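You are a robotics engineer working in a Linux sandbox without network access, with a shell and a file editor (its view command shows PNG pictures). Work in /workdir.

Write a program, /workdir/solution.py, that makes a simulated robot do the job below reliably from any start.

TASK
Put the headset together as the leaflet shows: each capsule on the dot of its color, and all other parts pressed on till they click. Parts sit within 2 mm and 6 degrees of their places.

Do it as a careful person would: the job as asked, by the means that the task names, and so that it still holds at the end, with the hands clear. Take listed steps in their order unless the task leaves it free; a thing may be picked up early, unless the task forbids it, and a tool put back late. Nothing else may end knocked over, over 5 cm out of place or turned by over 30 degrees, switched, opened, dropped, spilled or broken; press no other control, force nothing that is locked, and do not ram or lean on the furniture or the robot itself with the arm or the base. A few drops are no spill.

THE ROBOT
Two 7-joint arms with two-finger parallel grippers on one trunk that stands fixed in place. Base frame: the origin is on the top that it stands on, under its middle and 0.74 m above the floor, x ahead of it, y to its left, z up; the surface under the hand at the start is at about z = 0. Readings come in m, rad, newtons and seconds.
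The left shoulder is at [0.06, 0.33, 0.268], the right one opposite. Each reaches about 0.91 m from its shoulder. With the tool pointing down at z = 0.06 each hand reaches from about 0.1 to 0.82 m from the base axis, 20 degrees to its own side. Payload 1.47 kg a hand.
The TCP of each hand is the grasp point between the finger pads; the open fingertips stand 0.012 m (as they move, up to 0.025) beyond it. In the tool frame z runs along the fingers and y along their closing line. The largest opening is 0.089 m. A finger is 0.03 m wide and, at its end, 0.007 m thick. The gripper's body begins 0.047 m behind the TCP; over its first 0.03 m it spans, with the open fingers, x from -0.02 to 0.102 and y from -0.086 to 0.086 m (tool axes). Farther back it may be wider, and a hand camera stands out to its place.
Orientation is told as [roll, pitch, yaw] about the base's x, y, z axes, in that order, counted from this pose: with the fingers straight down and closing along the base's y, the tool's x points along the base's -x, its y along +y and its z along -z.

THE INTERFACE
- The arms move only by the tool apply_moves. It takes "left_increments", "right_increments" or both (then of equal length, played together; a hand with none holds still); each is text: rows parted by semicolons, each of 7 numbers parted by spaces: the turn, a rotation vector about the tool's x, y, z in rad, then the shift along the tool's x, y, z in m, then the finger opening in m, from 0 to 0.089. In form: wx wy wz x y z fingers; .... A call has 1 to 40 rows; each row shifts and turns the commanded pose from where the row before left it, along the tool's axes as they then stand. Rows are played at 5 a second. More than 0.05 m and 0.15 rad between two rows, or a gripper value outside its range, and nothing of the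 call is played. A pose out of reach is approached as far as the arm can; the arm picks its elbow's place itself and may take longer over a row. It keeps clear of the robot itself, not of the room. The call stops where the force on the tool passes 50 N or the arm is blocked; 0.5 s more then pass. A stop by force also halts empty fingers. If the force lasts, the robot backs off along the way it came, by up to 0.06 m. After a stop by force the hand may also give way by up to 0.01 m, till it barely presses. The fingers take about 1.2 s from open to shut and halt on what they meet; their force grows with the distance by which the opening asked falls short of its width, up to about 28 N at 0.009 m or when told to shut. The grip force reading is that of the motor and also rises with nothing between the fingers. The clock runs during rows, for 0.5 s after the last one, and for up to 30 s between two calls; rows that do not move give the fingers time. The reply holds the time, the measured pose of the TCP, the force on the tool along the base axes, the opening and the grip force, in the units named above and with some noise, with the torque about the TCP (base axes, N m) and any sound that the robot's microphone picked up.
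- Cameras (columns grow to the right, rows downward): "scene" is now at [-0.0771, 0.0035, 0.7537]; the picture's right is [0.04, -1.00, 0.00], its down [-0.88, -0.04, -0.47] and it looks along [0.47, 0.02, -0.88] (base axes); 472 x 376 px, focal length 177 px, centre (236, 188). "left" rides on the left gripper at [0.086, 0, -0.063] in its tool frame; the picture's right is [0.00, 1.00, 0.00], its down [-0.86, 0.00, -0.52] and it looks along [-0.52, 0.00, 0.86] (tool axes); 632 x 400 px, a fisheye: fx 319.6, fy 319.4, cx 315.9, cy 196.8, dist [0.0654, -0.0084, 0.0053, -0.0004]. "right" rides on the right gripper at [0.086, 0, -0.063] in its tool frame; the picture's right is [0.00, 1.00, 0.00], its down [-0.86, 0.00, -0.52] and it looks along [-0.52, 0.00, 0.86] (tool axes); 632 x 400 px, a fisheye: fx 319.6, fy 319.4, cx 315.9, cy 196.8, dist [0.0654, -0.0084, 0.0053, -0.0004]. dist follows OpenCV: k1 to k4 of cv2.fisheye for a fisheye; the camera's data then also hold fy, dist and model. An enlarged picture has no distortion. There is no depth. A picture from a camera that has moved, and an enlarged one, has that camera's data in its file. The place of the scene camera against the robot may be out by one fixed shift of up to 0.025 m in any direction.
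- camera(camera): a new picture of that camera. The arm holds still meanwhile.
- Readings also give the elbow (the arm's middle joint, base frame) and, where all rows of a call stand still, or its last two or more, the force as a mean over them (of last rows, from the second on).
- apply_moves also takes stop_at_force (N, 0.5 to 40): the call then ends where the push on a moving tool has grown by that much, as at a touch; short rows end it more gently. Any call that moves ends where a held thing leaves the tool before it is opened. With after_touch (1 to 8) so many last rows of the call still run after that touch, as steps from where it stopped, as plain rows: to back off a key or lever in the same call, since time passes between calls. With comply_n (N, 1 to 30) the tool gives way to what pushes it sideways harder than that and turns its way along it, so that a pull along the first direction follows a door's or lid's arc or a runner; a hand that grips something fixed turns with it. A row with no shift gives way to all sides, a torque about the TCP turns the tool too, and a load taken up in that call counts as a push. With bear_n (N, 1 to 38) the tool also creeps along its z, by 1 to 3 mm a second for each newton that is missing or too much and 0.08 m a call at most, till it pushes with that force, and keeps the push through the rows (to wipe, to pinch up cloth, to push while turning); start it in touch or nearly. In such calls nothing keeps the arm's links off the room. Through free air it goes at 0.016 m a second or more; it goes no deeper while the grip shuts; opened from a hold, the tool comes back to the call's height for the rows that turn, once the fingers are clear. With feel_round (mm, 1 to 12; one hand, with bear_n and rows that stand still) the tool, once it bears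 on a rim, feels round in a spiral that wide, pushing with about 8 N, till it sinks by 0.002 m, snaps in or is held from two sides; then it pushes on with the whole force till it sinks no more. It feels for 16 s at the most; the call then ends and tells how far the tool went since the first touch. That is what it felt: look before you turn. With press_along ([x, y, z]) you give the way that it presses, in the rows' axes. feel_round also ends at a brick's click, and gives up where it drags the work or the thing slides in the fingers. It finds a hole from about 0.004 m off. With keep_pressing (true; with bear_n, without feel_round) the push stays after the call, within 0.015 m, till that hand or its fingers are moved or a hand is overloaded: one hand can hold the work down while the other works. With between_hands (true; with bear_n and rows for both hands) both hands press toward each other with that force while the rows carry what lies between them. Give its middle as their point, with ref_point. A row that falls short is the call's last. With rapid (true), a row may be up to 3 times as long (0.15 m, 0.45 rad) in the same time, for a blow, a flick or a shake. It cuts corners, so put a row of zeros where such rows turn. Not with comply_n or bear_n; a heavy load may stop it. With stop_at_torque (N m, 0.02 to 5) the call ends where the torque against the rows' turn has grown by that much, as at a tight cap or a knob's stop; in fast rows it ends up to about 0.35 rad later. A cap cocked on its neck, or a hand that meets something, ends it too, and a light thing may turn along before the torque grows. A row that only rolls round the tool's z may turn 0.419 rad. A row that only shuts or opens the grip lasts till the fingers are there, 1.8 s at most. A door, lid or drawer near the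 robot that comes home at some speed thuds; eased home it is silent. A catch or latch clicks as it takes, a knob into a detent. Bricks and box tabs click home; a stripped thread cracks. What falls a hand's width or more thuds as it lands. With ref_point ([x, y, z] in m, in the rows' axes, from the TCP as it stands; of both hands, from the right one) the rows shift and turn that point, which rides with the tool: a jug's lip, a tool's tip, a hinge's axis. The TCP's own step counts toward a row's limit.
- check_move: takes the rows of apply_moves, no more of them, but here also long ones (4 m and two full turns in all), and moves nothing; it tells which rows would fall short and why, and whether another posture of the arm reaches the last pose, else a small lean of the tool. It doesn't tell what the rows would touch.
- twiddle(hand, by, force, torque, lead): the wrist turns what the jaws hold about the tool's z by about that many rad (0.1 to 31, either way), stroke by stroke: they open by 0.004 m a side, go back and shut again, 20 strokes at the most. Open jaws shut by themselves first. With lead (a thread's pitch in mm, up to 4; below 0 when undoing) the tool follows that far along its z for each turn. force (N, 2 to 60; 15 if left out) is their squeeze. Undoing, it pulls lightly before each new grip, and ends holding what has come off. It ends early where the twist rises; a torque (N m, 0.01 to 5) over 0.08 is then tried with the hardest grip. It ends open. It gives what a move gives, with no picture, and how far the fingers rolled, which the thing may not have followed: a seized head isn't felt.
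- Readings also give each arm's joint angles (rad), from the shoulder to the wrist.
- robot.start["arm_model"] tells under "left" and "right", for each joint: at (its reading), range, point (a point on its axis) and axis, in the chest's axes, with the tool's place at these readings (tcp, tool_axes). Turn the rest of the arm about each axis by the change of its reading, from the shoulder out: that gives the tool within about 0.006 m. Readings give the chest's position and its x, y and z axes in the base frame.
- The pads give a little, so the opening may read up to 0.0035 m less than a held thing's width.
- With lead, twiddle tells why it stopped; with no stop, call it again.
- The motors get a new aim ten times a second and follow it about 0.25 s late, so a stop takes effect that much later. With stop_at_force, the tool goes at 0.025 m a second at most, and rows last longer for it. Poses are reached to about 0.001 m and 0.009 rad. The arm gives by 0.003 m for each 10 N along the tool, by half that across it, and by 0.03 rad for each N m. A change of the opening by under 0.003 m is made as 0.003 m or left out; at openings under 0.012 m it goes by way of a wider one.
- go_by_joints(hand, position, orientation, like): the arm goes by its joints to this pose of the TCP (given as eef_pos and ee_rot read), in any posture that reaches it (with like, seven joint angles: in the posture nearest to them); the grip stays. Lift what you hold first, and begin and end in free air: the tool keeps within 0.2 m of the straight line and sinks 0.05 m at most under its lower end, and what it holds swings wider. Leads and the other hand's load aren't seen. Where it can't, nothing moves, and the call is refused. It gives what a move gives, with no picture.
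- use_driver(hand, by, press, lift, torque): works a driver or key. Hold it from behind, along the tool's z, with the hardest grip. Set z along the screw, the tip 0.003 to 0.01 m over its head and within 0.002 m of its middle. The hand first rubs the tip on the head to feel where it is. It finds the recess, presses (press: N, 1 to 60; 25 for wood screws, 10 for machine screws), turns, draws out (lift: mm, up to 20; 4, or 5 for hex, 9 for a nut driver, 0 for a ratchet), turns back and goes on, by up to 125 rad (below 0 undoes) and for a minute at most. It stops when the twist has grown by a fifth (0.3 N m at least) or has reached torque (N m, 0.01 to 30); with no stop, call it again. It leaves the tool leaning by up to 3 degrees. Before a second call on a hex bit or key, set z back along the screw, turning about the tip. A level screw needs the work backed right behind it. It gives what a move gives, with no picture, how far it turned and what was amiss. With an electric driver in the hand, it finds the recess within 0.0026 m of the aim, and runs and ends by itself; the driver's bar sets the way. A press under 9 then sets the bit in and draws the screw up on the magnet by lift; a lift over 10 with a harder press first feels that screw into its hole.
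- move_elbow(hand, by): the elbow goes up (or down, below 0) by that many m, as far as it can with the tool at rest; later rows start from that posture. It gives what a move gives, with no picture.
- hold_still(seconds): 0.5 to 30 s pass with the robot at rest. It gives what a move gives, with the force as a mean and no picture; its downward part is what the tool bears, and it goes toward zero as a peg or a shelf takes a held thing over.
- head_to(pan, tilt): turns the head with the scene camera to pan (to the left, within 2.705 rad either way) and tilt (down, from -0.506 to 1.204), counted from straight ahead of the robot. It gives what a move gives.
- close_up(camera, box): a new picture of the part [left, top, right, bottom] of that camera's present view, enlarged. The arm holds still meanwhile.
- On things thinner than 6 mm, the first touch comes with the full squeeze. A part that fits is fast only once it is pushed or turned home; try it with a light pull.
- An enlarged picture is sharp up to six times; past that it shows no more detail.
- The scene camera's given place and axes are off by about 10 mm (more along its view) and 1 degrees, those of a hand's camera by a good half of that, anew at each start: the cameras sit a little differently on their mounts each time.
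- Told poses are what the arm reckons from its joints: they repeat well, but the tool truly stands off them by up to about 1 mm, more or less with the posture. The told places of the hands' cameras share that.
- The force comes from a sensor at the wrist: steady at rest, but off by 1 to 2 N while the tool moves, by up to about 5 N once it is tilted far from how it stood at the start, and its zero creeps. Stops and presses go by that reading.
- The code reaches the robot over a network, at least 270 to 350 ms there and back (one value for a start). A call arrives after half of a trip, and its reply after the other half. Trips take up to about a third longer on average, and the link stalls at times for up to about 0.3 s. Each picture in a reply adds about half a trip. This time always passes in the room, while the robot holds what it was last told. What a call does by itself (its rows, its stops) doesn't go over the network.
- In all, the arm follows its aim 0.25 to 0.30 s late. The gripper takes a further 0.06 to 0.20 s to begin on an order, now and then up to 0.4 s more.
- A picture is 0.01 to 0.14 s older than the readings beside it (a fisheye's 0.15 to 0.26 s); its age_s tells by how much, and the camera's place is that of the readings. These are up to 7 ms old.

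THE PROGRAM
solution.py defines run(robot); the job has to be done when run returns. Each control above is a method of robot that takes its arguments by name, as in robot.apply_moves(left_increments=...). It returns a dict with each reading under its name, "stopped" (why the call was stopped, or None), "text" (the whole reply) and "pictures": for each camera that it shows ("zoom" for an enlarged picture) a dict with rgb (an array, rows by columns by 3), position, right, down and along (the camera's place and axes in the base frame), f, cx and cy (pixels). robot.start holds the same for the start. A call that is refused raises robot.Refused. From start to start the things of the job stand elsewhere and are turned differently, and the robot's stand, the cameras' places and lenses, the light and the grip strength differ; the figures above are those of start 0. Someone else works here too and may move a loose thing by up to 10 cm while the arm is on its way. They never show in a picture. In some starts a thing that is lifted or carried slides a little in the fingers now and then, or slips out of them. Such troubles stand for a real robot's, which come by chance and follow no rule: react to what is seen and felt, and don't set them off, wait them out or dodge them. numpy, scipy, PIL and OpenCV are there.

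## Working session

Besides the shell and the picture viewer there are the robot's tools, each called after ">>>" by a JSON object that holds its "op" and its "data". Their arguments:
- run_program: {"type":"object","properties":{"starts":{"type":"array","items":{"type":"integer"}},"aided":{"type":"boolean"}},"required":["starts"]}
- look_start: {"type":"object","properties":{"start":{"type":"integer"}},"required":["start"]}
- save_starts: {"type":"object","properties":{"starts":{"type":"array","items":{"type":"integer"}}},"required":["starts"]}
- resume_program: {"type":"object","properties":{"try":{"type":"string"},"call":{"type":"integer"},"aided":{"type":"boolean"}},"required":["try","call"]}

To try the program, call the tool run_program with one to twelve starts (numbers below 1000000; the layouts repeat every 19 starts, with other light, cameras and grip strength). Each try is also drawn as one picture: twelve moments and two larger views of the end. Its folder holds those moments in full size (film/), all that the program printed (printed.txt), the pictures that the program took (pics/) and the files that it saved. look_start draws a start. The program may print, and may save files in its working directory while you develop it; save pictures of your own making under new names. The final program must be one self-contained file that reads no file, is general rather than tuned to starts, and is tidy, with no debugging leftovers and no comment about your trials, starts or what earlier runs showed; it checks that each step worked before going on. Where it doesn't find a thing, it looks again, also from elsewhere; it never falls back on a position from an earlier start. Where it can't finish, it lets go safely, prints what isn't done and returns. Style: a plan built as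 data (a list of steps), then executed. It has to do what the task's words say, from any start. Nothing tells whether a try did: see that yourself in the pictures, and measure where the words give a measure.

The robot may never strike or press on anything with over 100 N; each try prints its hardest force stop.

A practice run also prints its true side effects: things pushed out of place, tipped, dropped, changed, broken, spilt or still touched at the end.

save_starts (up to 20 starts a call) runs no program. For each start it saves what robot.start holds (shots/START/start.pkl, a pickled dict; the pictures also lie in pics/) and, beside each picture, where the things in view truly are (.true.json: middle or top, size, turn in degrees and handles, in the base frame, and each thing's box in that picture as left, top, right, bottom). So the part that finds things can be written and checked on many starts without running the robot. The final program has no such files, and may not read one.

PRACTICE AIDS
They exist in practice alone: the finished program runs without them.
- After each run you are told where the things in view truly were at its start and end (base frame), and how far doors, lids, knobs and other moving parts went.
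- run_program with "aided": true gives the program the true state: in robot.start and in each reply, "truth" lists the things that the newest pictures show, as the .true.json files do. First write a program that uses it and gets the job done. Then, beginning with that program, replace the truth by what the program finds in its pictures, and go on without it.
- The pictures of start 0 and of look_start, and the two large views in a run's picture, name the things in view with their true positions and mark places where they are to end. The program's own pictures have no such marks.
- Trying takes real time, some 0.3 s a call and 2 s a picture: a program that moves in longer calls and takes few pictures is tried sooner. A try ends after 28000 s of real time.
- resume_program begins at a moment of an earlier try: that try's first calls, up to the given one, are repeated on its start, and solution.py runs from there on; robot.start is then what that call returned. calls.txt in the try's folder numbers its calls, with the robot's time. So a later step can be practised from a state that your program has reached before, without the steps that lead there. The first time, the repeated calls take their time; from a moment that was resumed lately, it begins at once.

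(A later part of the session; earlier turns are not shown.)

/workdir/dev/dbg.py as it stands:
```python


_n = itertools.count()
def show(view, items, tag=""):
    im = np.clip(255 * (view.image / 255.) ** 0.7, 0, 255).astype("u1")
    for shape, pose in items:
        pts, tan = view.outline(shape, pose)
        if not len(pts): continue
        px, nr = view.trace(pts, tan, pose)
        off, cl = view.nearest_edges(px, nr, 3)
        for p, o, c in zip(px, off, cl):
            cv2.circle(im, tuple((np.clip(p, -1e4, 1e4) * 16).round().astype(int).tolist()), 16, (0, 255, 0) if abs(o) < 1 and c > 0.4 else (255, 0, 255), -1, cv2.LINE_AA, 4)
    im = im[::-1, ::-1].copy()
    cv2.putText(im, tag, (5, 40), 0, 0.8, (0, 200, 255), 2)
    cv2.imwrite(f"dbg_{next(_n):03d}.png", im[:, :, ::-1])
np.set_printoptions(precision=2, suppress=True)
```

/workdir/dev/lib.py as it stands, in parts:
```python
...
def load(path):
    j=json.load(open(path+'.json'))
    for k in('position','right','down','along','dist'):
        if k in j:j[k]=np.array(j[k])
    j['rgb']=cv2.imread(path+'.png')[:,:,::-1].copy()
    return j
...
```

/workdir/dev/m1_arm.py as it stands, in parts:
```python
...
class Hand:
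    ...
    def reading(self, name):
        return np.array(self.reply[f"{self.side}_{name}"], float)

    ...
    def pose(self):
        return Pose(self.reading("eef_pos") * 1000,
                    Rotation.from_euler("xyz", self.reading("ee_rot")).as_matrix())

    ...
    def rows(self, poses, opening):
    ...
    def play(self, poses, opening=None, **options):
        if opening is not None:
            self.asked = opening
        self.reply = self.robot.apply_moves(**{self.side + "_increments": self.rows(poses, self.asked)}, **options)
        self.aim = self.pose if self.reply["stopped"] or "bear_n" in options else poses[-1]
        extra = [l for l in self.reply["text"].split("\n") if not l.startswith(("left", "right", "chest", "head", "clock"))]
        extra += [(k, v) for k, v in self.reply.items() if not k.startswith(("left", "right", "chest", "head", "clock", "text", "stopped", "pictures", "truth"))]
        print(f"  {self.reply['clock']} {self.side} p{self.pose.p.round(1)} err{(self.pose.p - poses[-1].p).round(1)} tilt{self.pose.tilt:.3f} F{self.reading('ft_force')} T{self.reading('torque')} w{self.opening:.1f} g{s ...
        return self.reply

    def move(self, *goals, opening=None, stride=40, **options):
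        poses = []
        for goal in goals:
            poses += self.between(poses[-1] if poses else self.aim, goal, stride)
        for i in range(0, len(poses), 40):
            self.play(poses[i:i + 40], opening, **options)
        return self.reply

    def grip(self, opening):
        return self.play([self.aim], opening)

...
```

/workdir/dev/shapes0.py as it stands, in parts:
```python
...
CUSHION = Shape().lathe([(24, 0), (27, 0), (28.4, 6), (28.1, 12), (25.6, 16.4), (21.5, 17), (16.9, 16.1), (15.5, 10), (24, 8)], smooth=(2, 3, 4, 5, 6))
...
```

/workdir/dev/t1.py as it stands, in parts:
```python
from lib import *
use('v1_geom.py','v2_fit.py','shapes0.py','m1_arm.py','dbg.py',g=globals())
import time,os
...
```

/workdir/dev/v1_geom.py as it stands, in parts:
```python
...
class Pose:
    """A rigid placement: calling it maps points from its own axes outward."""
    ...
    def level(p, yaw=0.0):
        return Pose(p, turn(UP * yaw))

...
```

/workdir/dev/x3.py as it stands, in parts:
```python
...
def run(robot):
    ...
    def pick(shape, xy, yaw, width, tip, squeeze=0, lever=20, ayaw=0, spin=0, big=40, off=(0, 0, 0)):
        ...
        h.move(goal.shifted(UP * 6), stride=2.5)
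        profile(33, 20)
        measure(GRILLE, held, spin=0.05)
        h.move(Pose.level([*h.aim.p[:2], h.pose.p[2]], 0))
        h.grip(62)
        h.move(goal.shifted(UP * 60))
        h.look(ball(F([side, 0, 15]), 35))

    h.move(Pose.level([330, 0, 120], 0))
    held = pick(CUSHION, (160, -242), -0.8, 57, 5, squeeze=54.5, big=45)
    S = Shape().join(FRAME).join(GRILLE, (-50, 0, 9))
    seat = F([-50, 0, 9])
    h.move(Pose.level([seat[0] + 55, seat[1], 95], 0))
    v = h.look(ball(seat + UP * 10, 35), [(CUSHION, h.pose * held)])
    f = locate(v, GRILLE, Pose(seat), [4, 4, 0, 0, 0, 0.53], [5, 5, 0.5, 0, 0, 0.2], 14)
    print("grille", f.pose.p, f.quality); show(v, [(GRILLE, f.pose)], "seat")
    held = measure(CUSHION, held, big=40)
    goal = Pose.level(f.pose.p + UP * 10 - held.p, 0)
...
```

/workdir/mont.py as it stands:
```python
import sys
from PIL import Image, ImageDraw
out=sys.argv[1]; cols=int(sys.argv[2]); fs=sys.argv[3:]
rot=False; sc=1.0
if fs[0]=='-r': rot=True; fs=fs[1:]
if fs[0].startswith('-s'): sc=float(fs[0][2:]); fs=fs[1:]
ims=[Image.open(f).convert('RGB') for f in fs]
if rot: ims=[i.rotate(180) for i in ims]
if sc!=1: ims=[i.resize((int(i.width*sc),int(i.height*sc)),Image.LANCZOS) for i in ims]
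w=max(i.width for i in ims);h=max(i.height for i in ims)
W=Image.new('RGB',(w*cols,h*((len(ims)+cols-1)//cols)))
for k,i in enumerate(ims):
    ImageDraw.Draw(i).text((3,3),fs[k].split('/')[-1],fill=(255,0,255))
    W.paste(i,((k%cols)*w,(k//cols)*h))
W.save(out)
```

```bash
cd /workdir; cut -c1-420 runs/009_start0/printed.txt | sed 's/ left p/ p/; s/tilt0.0//' | head -30; ls runs/009_start0/film
```

```text
  267.5 p[329.4   0.8 120. ] err[-0.6  0.8  0. ] 03 F[-0.1  0.1  0.2] T[-0.01  0.    0.  ] w35.9 g0.1 
  270.2 p[ 182.8 -204.3  100.1] err[22.8 37.7 25.1] 06 F[-2.3 -0.4  0.3] T[ 0.03 -0.23  0.01] w72.9 g0.1  stops so far: 1 stopped in row 10 (left hand): the arm was blocked (arm near the robot's body); the commanded pose is now the measured one ('stops so far', 1)
part [ 158.96 -243.38    0.03] -2.573970585319982e-12 0.3972891972365072 170
  272.3 p[ 170.7 -230.4   65.8] err[11.7 13.  39.1] 04 F[0.  0.1 0.2] T[-0.02  0.    0.  ] w72.9 g0.0  stops so far: 1 ('stops so far', 1)
  273.8 p[ 170.8 -230.4   65.8] err[11.8 13.  39.1] 04 F[-0.1  0.2  0.4] T[-0.03 -0.01  0.  ] w55.0 g0.0  stops so far: 1 ('stops so far', 1)
  275.1 p[ 171.1 -229.4  125.3] err[12.1 14.  38.6] 04 F[0.  0.2 0. ] T[-0.02  0.    0.  ] w55.0 g0.0  stops so far: 1 ('stops so far', 1)
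  278.1 p[381.   79.5 134.3] err[-1.7 23.6 39.3] 03 F[ 0.  -0.2  0. ] T[0.03 0.   0.  ] w55.0 g0.1  stops so far: 1 ('stops so far', 1)
grille [328.6   55.     8.97] 0.7215014348901507
held [  0.14 -17.76 -65.75] -> [ -1.85 -20.16 -61.29] [43.49  0.29  0.05] 0.18692936240420346 173
  281.5 p[327.6  95.9 129.1] err[-2.8 20.7 38.8] 02 F[0.1 0.  0.1] T[0.   0.01 0.  ] w55.0 g0.0  stops so far: 1 ('stops so far', 1)
  284.2 p[328.1  96.  116.9] err[-2.3 20.8 39.6] 03 F[ 0.2 -0.1  0.4] T[0.01 0.02 0.  ] w55.0 g0.0 {'stop_at_force': 4} stops so far: 1 ('stops so far', 1)
  285.7 p[328.2  95.9 117. ] err[-2.2 20.7 39.7] 03 F[ 0.  -0.1  0.2] T[0.01 0.   0.  ] w65.9 g0.0  stops so far: 1 ('stops so far', 1)
  286.9 p[327.8  96.  150.4] err[-2.6 20.8 40.1] 02 F[ 0.3 -0.1  0.5] T[0.02 0.04 0.  ] w65.9 g0.0  stops so far: 1 ('stops so far', 1)
  288.3 p[326.8  75.3 104.4] err[-1.8 20.3 39.1] 04 F[0.  0.  0.1] T[0. 0. 0.] w35.9 g0.0  stops so far: 1 ('stops so far', 1)
  292.0 p[327.2  75.3  83.1] err[-1.4 20.3 38.8] 03 F[ 0.  -0.1  0.1] T[ 0.01 -0.01  0.  ] w35.5 g0.0 {'stop_at_force': 22} stops so far: 1 ('stops so far', 1)
  293.3 p[327.8  95.9 159.5] err[-2.6 20.7 39.2] 00 F[-0.2 -0.2  0.3] T[ 0.05 -0.02  0.  ] w35.5 g0.0  stops so far: 1 ('stops so far', 1)
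  294.4 p[328.1  96.2 160.1] err[-2.3 21.  39.8] 02 F[-0.1 -0.1  0.2] T[ 0.01 -0.02  0.  ] w35.9 g0.1  stops so far: 1 ('stops so far', 1)
  298.5 p[486.3 377.  115.2] err[-13.9  27.9  40.2] 03 F[-0.3 -0.2  0.3] T[ 0.01 -0.05  0.  ] w32.0 g0.1  stops so far: 1 ('stops so far', 1)
part [533.78 379.76   0.07] -1.4443234494367811 0.7663700049428833 497
  300.9 p[501.4 405.8  66.8] err[-15.5  28.2  39.4] 03 F[ 0.1 -0.2  0.4] T[0.02 0.02 0.01] w32.0 g0.0  stops so far: 1 ('stops so far', 1)
  302.6 p[501.4 405.7  66.6] err[-15.5  28.1  39.2] 02 F[ 0.  -0.2  0.3] T[ 0.02 -0.01  0.01] w0.0 g22.7  stops so far: 1 ('stops so far', 1)
  304.0 p[501.4 405.7 126.8] err[-15.5  28.1  39.4] 03 F[0.2 0.2 0.3] T[-0.03  0.01  0.  ] w0.0 g23.0  stops so far: 1 ('stops so far', 1)
held [ 31.37 -27.31 -66.54] -> [ 21.26 -27.6  -76.86] [-88.04 -12.95  -0.29] 0.16194999484180822 290
  309.4 p[272.8 153.9 164.3] err[-4.8 17.9 39.4] 02 F[ 0.3 -0.1  0.3] T[0.03 0.03 0.  ] w0.0 g22.0  stops so far: 1 ('stops so far', 1)
frame [331.32   5.5    0.17] -1.5225252739539128 0.6992667590392951 182
held [ 21.26 -27.6  -76.86] -> [ 28.95 -27.96 -66.87] [-85.61  -2.24  -0.05] 0.12878895914465477 297
goal [272.15 116.87  70.04] -0.02834254785674517
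  314.8 p[268.3 134.5 123. ] err[-3.9 17.6 39. ] 04 F[-0.2  0.3  0.2] T[-0.05 -0.04  0.  ] w0.0 g22.3  stops so far: 1 ('stops so far', 1)
  316.4 p[268.7 134.5 118.7] err[-3.5 17.6 39.7] 02 F[ 0.1 -0.1  0.5] T[0. 0. 0.] w0.0 g22.6  stops so far: 1 ('stops so far', 1)
  318.5 p[268.4 134.8 117.5] err[-3.8 17.9 39.5] 02 F[-0.1  0.   0.5] T[-0.01 -0.02 -0.01] w0.0 g22.9  stops so far: 1 ('stops so far', 1)
00_0s.png
01_23s.png
02_41s.png
03_64s.png
04_89s.png
05_112s.png
06_133s.png
07_165s.png
08_207s.png
09_257s.png
10_303s.png
11_359s.png
```

View /workdir/runs/009_start0/film.png

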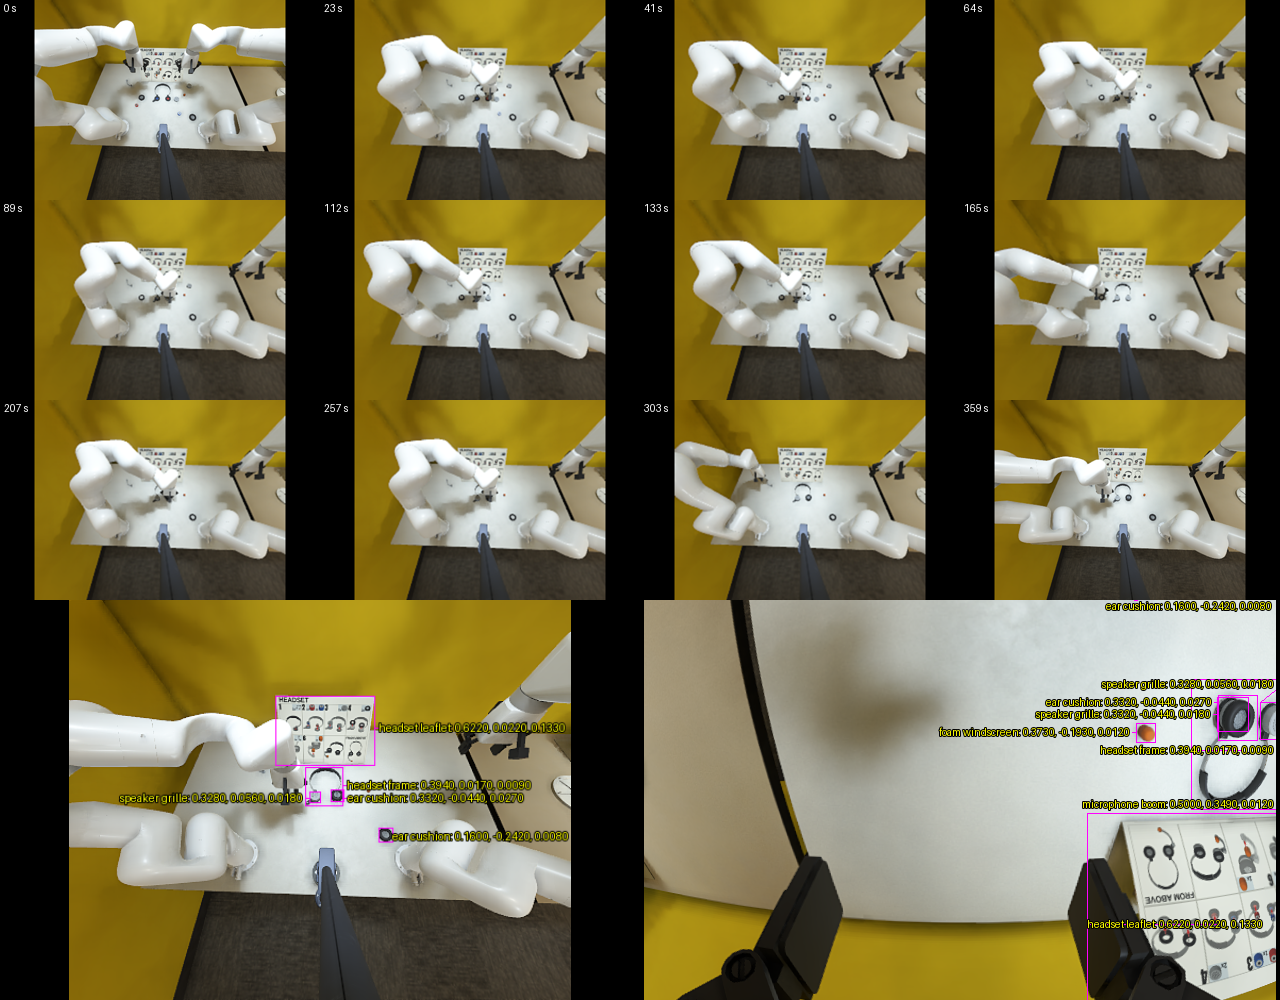

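```bash
cd /workdir/dev
python3 - <<'E'
s=open('m1_arm.py').read()
s=s.replace('''        extra = [l''','''        if np.linalg.norm(self.aim.p - self.pose.p) > 2.5 + 0.7 * np.linalg.norm(self.reading("ft_force")):
            self.aim = self.pose
        extra = [l''').replace('"clock", "text",','"clock", "stops", "text",').replace('"head", "clock"))]','"head", "clock", "stops"))]')
open('m1_arm.py','w').write(s)
s=open('x3.py').read()
s=s.replace('''    h.move(Pose.level([330, 0, 120], 0))
    held = pick(CUSHION, (160, -242), -0.8,''','''    h.move(Pose.level([330, 0, 120], 0), Pose.level([330, 200, 120], 0))
    R.move(Pose.level([250, -242, 100], 1.2), Pose.level([159, -243, 100], 1.8), opening=75)
    R.move(Pose.level([159, -243, 27], 1.8))
    R.grip(54.5)
    R.move(Pose.level([159, -243, 80], 1.8), Pose.level([250, -130, 80], 1.2), Pose.level([250, -130, 28], 1.2))
    R.grip(75)
    R.move(Pose.level([250, -130, 100], 1.2), Pose.level([330, -450, 330], 0))
    held = pick(CUSHION, (250, -130), 0,''')
open('x3.py','w').write(s)
E
cat v1_geom.py v2_fit.py shapes0.py m1_arm.py dbg.py x3.py > ../solution.py
```

```text
(no output)
```

>>> {"op": "resume_program", "data": {"try": "008_start0", "call": 174}}

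```text
start 0: the program ran to its end; ended at 351 s after 54 calls; force stops 0; side effects: none; picture: runs/010_start0/film.png
truly, at the start (base frame, m): headset frame middle [0.395, 0.019, 0.009], turned -89.0 degrees; blue speaker capsule middle [0.187, -0.134, 0.009], turned 113.0 degrees; red speaker capsule middle [0.255, 0.237, 0.009], turned 66.0 degrees; speaker grille middle [0.327, -0.118, 0.008], turned 78.0 degrees; ear cushion middle [0.335, 0.202, 0.008], turned -130.0 degrees; speaker grille middle [0.48, -0.251, 0.008], turned -62.0 degrees; ear cushion middle [0.16, -0.242, 0.008], turned -151.0 degrees; microphone boom middle [0.5, 0.349, 0.012], turned -83.0 degrees; foam windscreen middle [0.373, -0.193, 0.012], turned 4.0 degrees; headset leaflet middle [0.622, 0.022, 0.133], turned -90.0 degrees
truly, at the end (base frame, m): headset frame middle [0.394, 0.017, 0.009], turned -87.0 degrees; speaker grille middle [0.333, -0.044, 0.018], turned 78.0 degrees; ear cushion middle [0.333, -0.044, 0.027], turned -144.0 degrees; speaker grille middle [0.328, 0.056, 0.018], turned -61.0 degrees; ear cushion middle [0.16, -0.242, 0.008], turned -151.0 degrees; microphone boom middle [0.263, 0.06, 0.016], turned -88.0 degrees; foam windscreen middle [0.373, -0.193, 0.012], turned 4.0 degrees; headset leaflet middle [0.622, 0.022, 0.133], turned -90.0 degrees
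-0.1  0.3] T[ 0.   -0.02  0.  ] w16.0 g27.8 
  318.7 left p[516.2 376.5  88.1] err[-0.8 -0.7  0.7] tilt0.002 F[0.1 0.2 0. ] T[-0.02  0.01  0.  ] w16.0 g28.0 
held [ 17.41   3.07 -27.5 ] -> [ 14.79   1.22 -29.14] [-84.77  -1.14   0.24] 0.35139476615220105 306
  324.3 left p[283.2 107.2  77.9] err[-1.2 -0.9  0.8] tilt0.002 F[-0.1  0.   0.3] T[ 0.   -0.02  0.  ] w16.0 g27.8 
frame [331.57   5.39   0.09] -1.5167998170099544 0.5597620364324913 62
held [ 14.79   1.22 -29.14] -> [ 18.05   0.53 -28.24] [-88.99  -0.34   0.57] 0.6148427095752845 305
goal [282.05  86.63  31.33] 0.03633835302906419
  327.9 left p[281.5  85.9  45.9] err[-0.5 -0.7  0.6] tilt0.000 F[-0.1  0.1 -0.2] T[ 0.   -0.03  0.  ] w16.0 g27.8 
  329.4 left p[282.   85.7  41.1] err[-0.  -0.9  0.8] tilt0.000 F[-0.1 -0.2  0.3] T[ 0.02 -0.03  0.  ] w16.0 g28.3 
  331.4 left p[281.7  85.6  40.1] err[-0.3 -1.   0.8] tilt0.000 F[-0.2 -0.1  0.3] T[ 0.02 -0.04  0.  ] w16.0 g27.9 
  333.0 left p[281.6  85.7  39. ] err[-0.4 -0.9  0.7] tilt0.000 F[-0.2  0.1  0.3] T[-0.02 -0.03  0.01] w16.0 g28.0 
  334.5 left p[281.6  85.7  37.9] err[-0.4 -0.9  0.6] tilt0.000 F[-0.2  0.2  0.2] T[-0.03 -0.03  0.  ] w16.0 g28.1 
  336.0 left p[281.9  85.5  37.5] err[-0.1 -1.1  1.2] tilt0.002 F[-0.9  0.7  3.2] T[ 0.   -0.04  0.02] w16.0 g28.4 
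  337.5 left p[281.8  84.9  37.5] err[-0.2 -1.7  2.2] tilt0.003 F[-0.3  1.1  4.8] T[ 0.04 -0.08  0.03] w16.0 g27.9 
  339.0 left p[281.8  84.8  37.5] err[-0.2 -1.8  3.2] tilt0.003 F[-1.7  2.   9.4] T[ 0.08 -0.1   0.04] w16.0 g27.8 
  340.5 left p[282.6  84.   37.3] err[ 0.6 -2.6  4. ] tilt0.005 F[-3.4  2.9 15.1] T[ 0.14 -0.18  0.06] w16.0 g27.9 
  342.0 left p[283.6  82.9  37.2] err[ 1.6 -3.7  4.9] tilt0.009 F[-3.6  3.  18.8] T[ 0.15 -0.29  0.06] w16.0 g28.2 
  343.6 left p[284.1  82.3  36.5] err[ 2.1 -4.3  5.2] tilt0.011 F[-5.1  4.  24.3] T[ 0.24 -0.33  0.1 ] w16.4 g27.9 
held [ 18.05   0.53 -28.24] -> [ 17.71  -0.4  -27.3 ] [-90.15  -0.78   1.74] 0.7419493737142204 336
  346.0 left p[281.7  86.   37.1] err[-0.3 -0.6  0.6] tilt0.003 F[ 0.3 -0.4  1.3] T[ 0.   -0.06  0.  ] w16.4 g28.0 
  347.4 left p[281.4  86.1  37. ] err[-0.6 -0.5  0.5] tilt0.002 F[ 0.  -0.1  0.3] T[ 0.01 -0.01  0.  ] w21.1 g0.2 
  348.7 left p[281.2  86.   91.6] err[-0.8 -0.6  0.3] tilt0.005 F[ 0.  -0.2  0.4] T[ 0.02 -0.01  0.  ] w21.1 g0.0 
  349.8 left p[281.2  86.   91.4] err[-0.8 -0.6  0.1] tilt0.002 F[-0.2 -0.1  0.4] T[ 0.02 -0.03  0.  ] w21.1 g0.2 
boom [300.21  87.37   5.47] [-87.99  -2.65   2.44] 0.682409113979338
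```

```bash
cd /workdir; cut -c1-330 runs/010_start0/printed.txt | sed 's/ left p/ p/; s/tilt0.0//' | head -32; python3 mont.py /tmp/m.png 5 -s0.6 runs/010_start0/dbg_0*.png;  python3 mont.py /tmp/m2.png 4 -r -s0.75 $(ls runs/010_start0/pics/*zoom.png | tail -4)
```

```text
  268.5 p[329.3 200.6 119.1] err[-0.7  0.6 -0.9] 00 F[0.2 0.  0.1] T[0.   0.03 0.  ] w35.9 g0.0 
  271.8 right p[ 213.4 -240.7   99.9] err[54.4  2.3 -0.1] 05 F[-0.2  0.   0. ] T[ 0.   -0.02  0.01] w74.9 g0.0 
  273.0 right p[ 211.6 -240.4   98.8] err[52.6  2.6 71.8] 07 F[-0.4  0.1  0. ] T[-0.02 -0.05  0.01] w74.9 g0.2 
  274.5 right p[ 211.6 -240.3   98.8] err[0.  0.1 0. ] 07 F[-0.4  0.1  0. ] T[-0.02 -0.05  0.01] w53.8 g0.1 
  275.6 right p[ 209.6 -239.1   99.1] err[ -40.4 -109.1   71.1] 07 F[-0.3 -0.2 -0.2] T[ 0.04 -0.04  0.01] w53.8 g0.1 
  277.3 right p[ 209.7 -239.1   99. ] err[ 0.1  0.  -0.1] 07 F[-0.3 -0.2 -0.2] T[ 0.03 -0.04  0.01] w74.9 g0.1 
  281.0 right p[ 330.3 -449.6  330.3] err[0.3 0.4 0.3] 02 F[-0.2 -0.1 -0.4] T[ 0.01 -0.03  0.01] w74.9 g0.0 
  284.3 p[ 249.5 -131.2   75.2] err[-0.5 -1.2  0.2] 04 F[ 0.1 -0.1  0.2] T[0.01 0.01 0.  ] w72.9 g0.1 
part [ 253.07 -125.34    0.01] 1.0211135707201735e-13 0.11232130564878597 178
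  286.4 p[ 252.6 -126.3   26.8] err[-0.5 -1.   0.1] 04 F[0.1 0.  0.4] T[-0.02  0.01  0.  ] w72.9 g0.0 
  288.1 p[ 252.4 -126.    26.8] err[-0.7 -0.7  0.1] 03 F[0.  0.  0.2] T[-0.01  0.01  0.  ] w55.0 g0.2 
  289.4 p[ 252.4 -125.4   86. ] err[-0.7 -0.1 -0.7] 03 F[-0.1  0.2 -0.1] T[-0.02 -0.02  0.  ] w55.0 g0.0 
  291.5 p[382.   55.4  95.4] err[-0.7 -0.5  0.4] 02 F[-0.3 -0.5  0. ] T[ 0.05 -0.03  0.  ] w55.0 g0.1 
grille [328.25  55.14   9.16] 0.8698773853647539
held [  0.62   0.6  -26.8 ] -> [ 11.8    0.63 -19.87] [ 0.14 12.47  0.  ] 0.28689434722149776 151
  295.1 p[315.4  53.7  49.3] err[-1.  -0.8  0.3] 00 F[0.1 0.  0.3] T[0.   0.01 0.  ] w55.0 g0.0 
  297.8 p[316.   53.8  36. ] err[-0.4 -0.7 -0. ] 00 F[-0.1 -0.1  0.3] T[ 0.01 -0.02  0.01] w55.0 g0.0 {'stop_at_force': 4}
  299.3 p[316.   53.8  36. ] err[-0.4 -0.7 -0. ] 00 F[-0.1 -0.1  0.3] T[ 0.02 -0.03  0.  ] w65.9 g0.1 
  300.4 p[315.4  53.9  69.5] err[-1.  -0.6  0.5] 03 F[-0.1  0.1  0. ] T[-0.02 -0.01  0.  ] w65.9 g0.0 
  302.0 p[327.6  55.   66.1] err[-0.6 -0.1  0.8] 02 F[-0.3 -0.1  0.3] T[ 0.02 -0.04  0.  ] w35.9 g0.2 
  305.7 p[328.9  53.6  50.1] err[ 0.7 -1.5  5.8] 02 F[-1.8  1.7 11.4] T[0.12 0.06 0.01] w36.3 g1.9 {'stop_at_force': 22}
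  306.7 p[315.6  54.5  79.4] err[-0.8 -0.   0.4] 02 F[-0.2  0.2  0.1] T[-0.03 -0.02  0.  ] w35.9 g0.2 
  308.0 p[315.9  54.3  79.6] err[-0.5 -0.2  0.6] 00 F[-0.1 -0.2  0.1] T[ 0.03 -0.02  0.  ] w35.9 g0.1 
  313.4 p[500.  348.6  75. ] err[-0.2 -0.5  0. ] 03 F[-0.1 -0.1  0.3] T[ 0.01 -0.02  0.  ] w32.0 g0.1 
part [533.82 379.33  -0.12] -1.446515729342922 0.7665285082715666 392
  315.7 p[516.3 376.2  27.3] err[-0.7 -1.  -0.1] 04 F[ 0.1 -0.1  0.2] T[0.   0.02 0.  ] w32.0 g0.1 
  317.4 p[516.4 376.3  27.5] err[-0.6 -0.9  0.1] 00 F[-0.1 -0.1  0.3] T[ 0.   -0.02  0.  ] w16.0 g27.8 
  318.7 p[516.2 376.5  88.1] err[-0.8 -0.7  0.7] 02 F[0.1 0.2 0. ] T[-0.02  0.01  0.  ] w16.0 g28.0 
held [ 17.41   3.07 -27.5 ] -> [ 14.79   1.22 -29.14] [-84.77  -1.14   0.24] 0.35139476615220105 306
  324.3 p[283.2 107.2  77.9] err[-1.2 -0.9  0.8] 02 F[-0.1  0.   0.3] T[ 0.   -0.02  0.  ] w16.0 g27.8 
frame [331.57   5.39   0.09] -1.5167998170099544 0.5597620364324913 62
held [ 14.79   1.22 -29.14] -> [ 18.05   0.53 -28.24] [-88.99  -0.34   0.57] 0.6148427095752845 305
```

View /tmp/m.png

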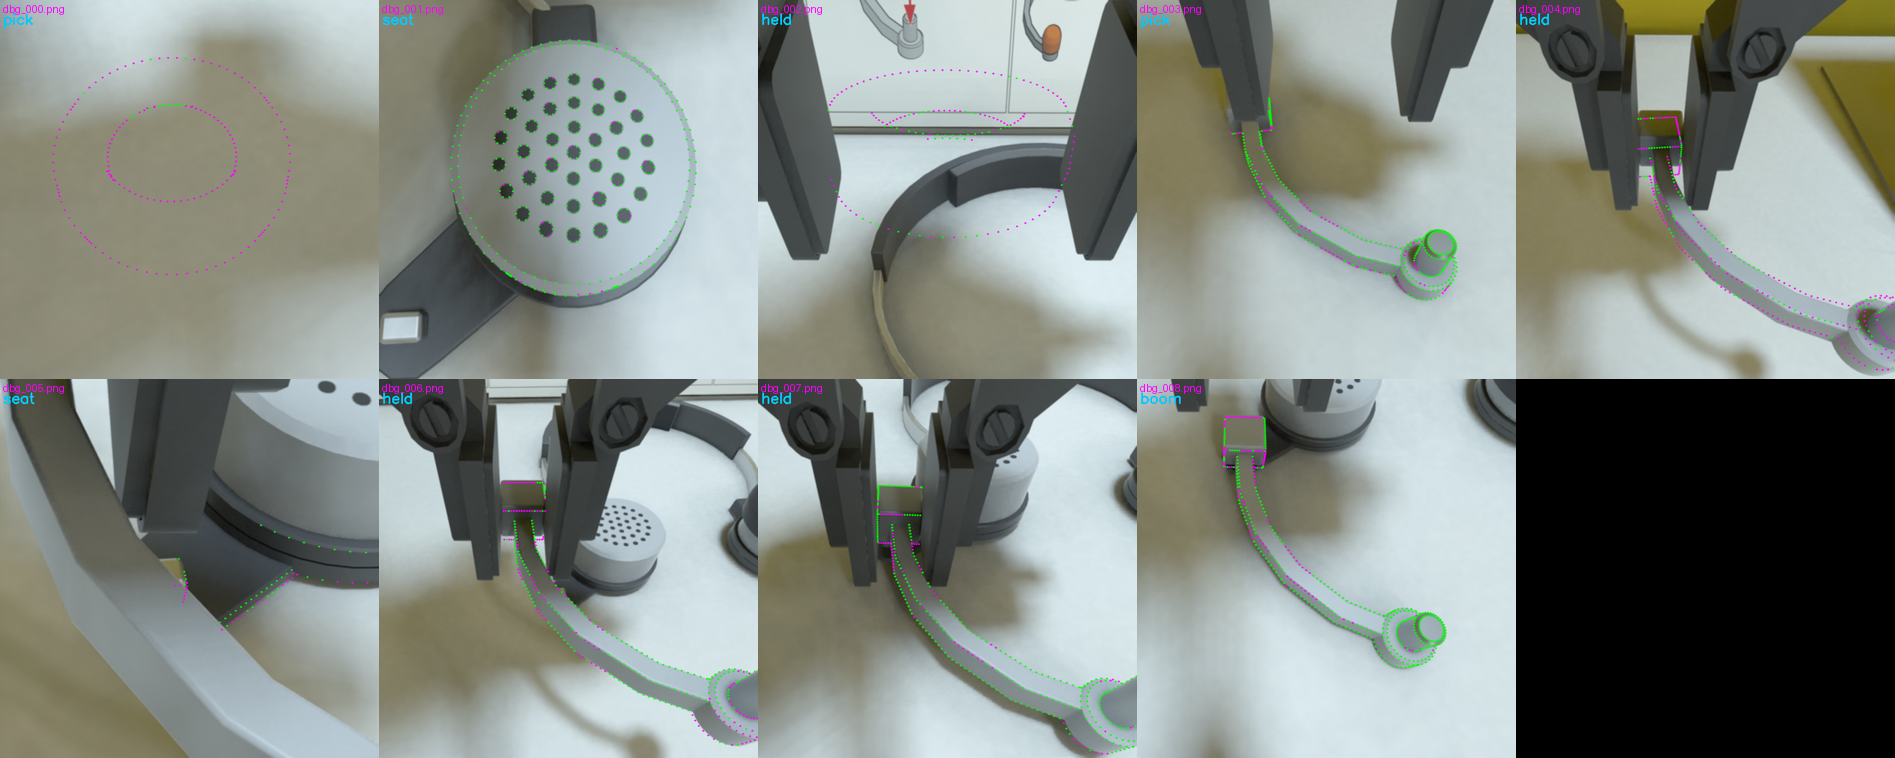

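View /tmp/m2.png

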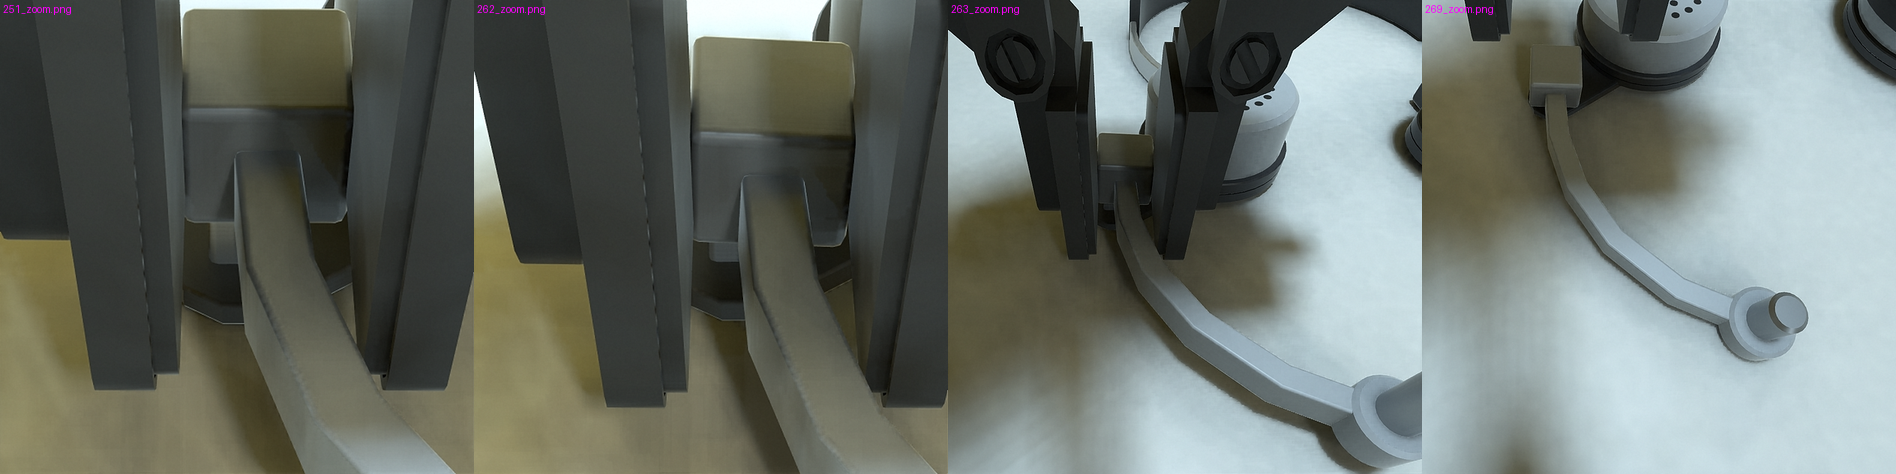

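```bash
cd /workdir
cat > dev/layouts.py <<'E'
import json,numpy as np
def layout(s):
    seen={}
    for c in ('scene','left','right'):
        for t in json.load(open(f'/workdir/shots/{s}/pics/000_{c}.true.json'))['things']:
            seen.setdefault((t['name'],tuple(t['centre'])),t)
    return list(seen.values())
if __name__=='__main__':
    import matplotlib; matplotlib.use('Agg')
    import matplotlib.pyplot as plt
E
cat > /tmp/p.py <<'E'
import sys; sys.path.insert(0,'/workdir/dev')
from layouts import *
import cv2
im=np.full((900,1400,3),255,'u1')
P=lambda x,y:(int(700-y),int(780-x))
for b,r in(((0,0),45),((60,330),63),((60,-330),63)): cv2.circle(im,P(*b),r,(0,0,0),2)
for b in ((60,330),(60,-330)): cv2.circle(im,P(*b),200,(200,200,200),1)
col={'blue':(255,0,0),'red ':(0,0,255),'ear ':(0,0,0),'spea':(130,130,130),'foam':(0,140,255),'micr':(0,160,0),'head':(200,0,200)}
for s in range(19):
    L=layout(s)
    if len(L)!=10: print(s,len(L),[t['name'] for t in L])
    for t in L:
        x,y=np.array(t['centre'][:2])*1000
        if 'leaf' in t['name']: cv2.drawMarker(im,P(x,y),(0,200,200),0,12,2)
        else: cv2.circle(im,P(x,y),7,col[t['name'][:4]],-1)
        cv2.putText(im,str(s),(P(x,y)[0]+8,P(x,y)[1]+4),0,0.4,(0,0,0))
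        d=min(np.hypot(x-60,abs(y)-330),999)
        if d<190 or np.hypot(x,y)<170: print(s,t['name'],round(x),round(y),round(d),round(np.hypot(x,y)))
cv2.imwrite('/tmp/m.png',im)
E
python3 /tmp/p.py
```

```text
0 ear cushion 160 -242 133 290
1 blue speaker capsule 139 21 319 141
1 foam windscreen 38 229 103 232
2 blue speaker capsule 227 261 181 346
2 ear cushion 107 90 245 140
2 microphone boom 240 339 180 415
2 foam windscreen 159 2 343 159
3 red speaker capsule 219 272 169 349
3 ear cushion 126 -8 329 126
4 blue speaker capsule 150 -15 328 151
4 speaker grille 172 246 140 300
4 ear cushion 111 -231 111 256
4 microphone boom 189 399 146 441
4 foam windscreen 61 -62 268 87
5 microphone boom 171 188 180 254
6 microphone boom 211 239 176 319
8 blue speaker capsule 196 -246 160 315
8 ear cushion 28 213 121 215
9 red speaker capsule 130 -159 185 205
9 ear cushion 13 121 214 122
9 ear cushion 172 -319 113 362
9 microphone boom 111 89 246 142
9 foam windscreen 110 -73 262 132
10 blue speaker capsule -9 -250 106 250
10 microphone boom 30 186 147 188
10 foam windscreen 145 -229 132 271
11 microphone boom 196 303 139 361
12 foam windscreen 134 14 325 135
13 microphone boom 146 194 161 243
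15 microphone boom 210 334 150 395
16 blue speaker capsule 225 -275 174 355
16 ear cushion 156 -56 290 166
17 blue speaker capsule 195 -200 187 279
17 microphone boom 118 220 124 250
17 foam windscreen 125 -156 186 200
18 headset frame 234 -341 174 414
18 microphone boom 73 141 189 159
```

View /tmp/m.png

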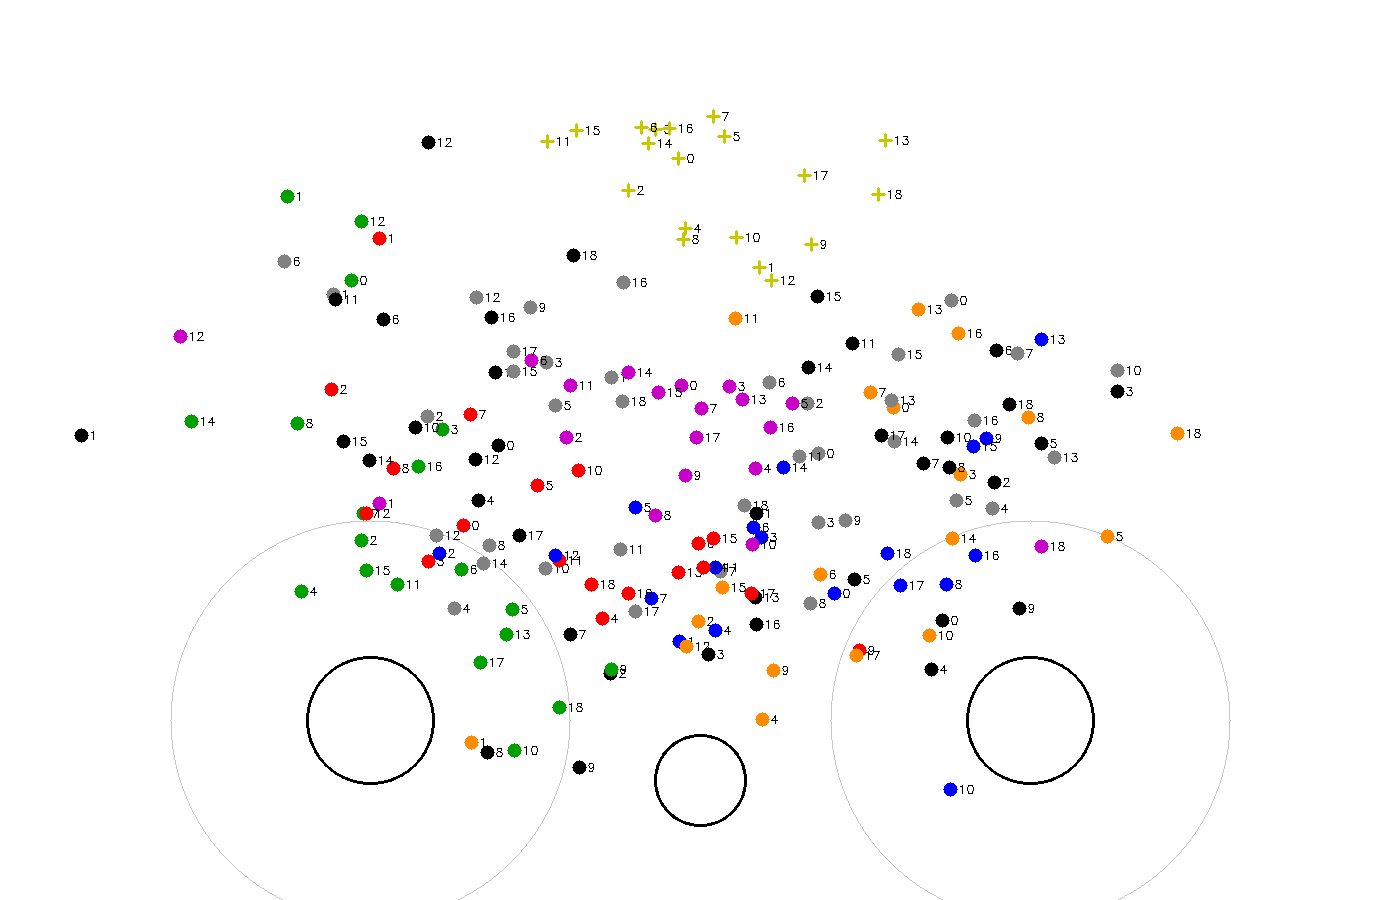

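```bash
cd /workdir/dev; cat > x4.py <<'E'


def run(robot):
    L, R = Hand(robot, "left"), Hand(robot, "right")
    L.move(Pose.level([330, 420, 330]))
    R.move(Pose.level([330, -420, 330]))
    for xy in [(160, -242), (38, 229), (172, -319), (-9, -250), (61, -62), (13, 121), (126, -8)]:
        for h in (L, R):
            for yaw in np.arange(-3, 3) * np.pi / 3:
                poses = [Pose.level([*h.aim.p[:2], 330], yaw / 2), Pose.level([330, xy[1], 200], yaw), Pose.level([*xy, 120], yaw), Pose.level([*xy, 30], yaw)]
                r = robot.check_move(**{h.side + "_increments": h.rows(poses, 70)})
                print(xy, h.side, round(np.degrees(yaw)), r["text"].replace("\n", " | "))
    print(r.keys())
E
cat v1_geom.py v2_fit.py shapes0.py m1_arm.py dbg.py x4.py > ../solution.py
```

```text
(no output)
```

>>> {"op": "run_program", "data": {"starts": [0]}}

```text
start 0: the program ran to its end; ended at 37 s after 88 calls; force stops 0; side effects: none; picture: runs/011_start0/film.png
truly, at the start (base frame, m): headset frame middle [0.395, 0.019, 0.009], turned -89.0 degrees; blue speaker capsule middle [0.187, -0.134, 0.009], turned 113.0 degrees; red speaker capsule middle [0.255, 0.237, 0.009], turned 66.0 degrees; speaker grille middle [0.327, -0.118, 0.008], turned 78.0 degrees; ear cushion middle [0.335, 0.202, 0.008], turned -130.0 degrees; speaker grille middle [0.48, -0.251, 0.008], turned -62.0 degrees; ear cushion middle [0.16, -0.242, 0.008], turned -151.0 degrees; microphone boom middle [0.5, 0.349, 0.012], turned -83.0 degrees; foam windscreen middle [0.373, -0.193, 0.012], turned 4.0 degrees; headset leaflet middle [0.622, 0.022, 0.133], turned -90.0 degrees
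truly, at the end (base frame, m): headset frame middle [0.395, 0.019, 0.009], turned -89.0 degrees; blue speaker capsule middle [0.187, -0.134, 0.009], turned 113.0 degrees; red speaker capsule middle [0.255, 0.237, 0.009], turned 66.0 degrees; speaker grille middle [0.327, -0.118, 0.008], turned 78.0 degrees; ear cushion middle [0.335, 0.202, 0.008], turned -130.0 degrees; speaker grille middle [0.48, -0.251, 0.008], turned -62.0 degrees; ear cushion middle [0.16, -0.242, 0.008], turned -151.0 degrees; microphone boom middle [0.5, 0.349, 0.012], turned -83.0 degrees; foam windscreen middle [0.373, -0.193, 0.012], turned 4.0 degrees
ose from here)
(61, -62) right 60 right hand would fall short: row 4 (row 4: the arm would meet the robot's body; short by 0.09 m and 0.0 rad; no clear posture reaches the last pose from here)
(61, -62) right 120 right hand would fall short: row 2, 3 (row 2: joint 2, 7 at its end (1 is at the shoulder); short by 0.104 m and 0.297 rad; another posture of the arm reaches the last pose)
(13, 121) left -180 left hand would fall short: row 1, 2, 3, 4 (row 1: the arm would meet the robot's body; short by 0.0 m and 0.297 rad; another posture of the arm reaches the last pose)
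(13, 121) left -120 left hand would fall short: row 2, 3 (row 2: joint 2, 7 at its end (1 is at the shoulder); short by 0.114 m and 0.367 rad; another posture of the arm reaches the last pose)
(13, 121) left -60 every row is in reach
(13, 121) left 0 every row is in reach
(13, 121) left 60 every row is in reach
(13, 121) left 120 every row is in reach
(13, 121) right -180 every row is in reach
(13, 121) right -120 every row is in reach
(13, 121) right -60 every row is in reach
(13, 121) right 0 every row is in reach
(13, 121) right 60 right hand would fall short: row 3, 4 (row 3: joint 1 at its end (1 is at the shoulder); short by 0.186 m and 0.0 rad; another posture of the arm reaches the last pose)
(13, 121) right 120 right hand would fall short: row 2, 3, 4 (row 2: joint 1, 7 at its end (1 is at the shoulder); short by 0.14 m and 0.262 rad; another posture of the arm reaches the last pose)
(126, -8) left -180 left hand would fall short: row 1, 2, 3, 4 (row 1: the arm would meet the robot's body; short by 0.0 m and 0.297 rad; another posture of the arm reaches the last pose)
(126, -8) left -120 left hand would fall short: row 2, 3 (row 2: joint 2, 7 at its end (1 is at the shoulder); short by 0.104 m and 0.244 rad; another posture of the arm reaches the last pose)
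(126, -8) left -60 every row is in reach
(126, -8) left 0 every row is in reach
(126, -8) left 60 every row is in reach
(126, -8) left 120 every row is in reach
(126, -8) right -180 every row is in reach
(126, -8) right -120 every row is in reach
(126, -8) right -60 every row is in reach
(126, -8) right 0 every row is in reach
(126, -8) right 60 every row is in reach
(126, -8) right 120 right hand would fall short: row 2, 3 (row 2: joint 2, 7 at its end (1 is at the shoulder); short by 0.102 m and 0.244 rad; another posture of the arm reaches the last pose)
dict_keys(['stopped', 'text', 'right hand would fall short', 'pictures'])
```

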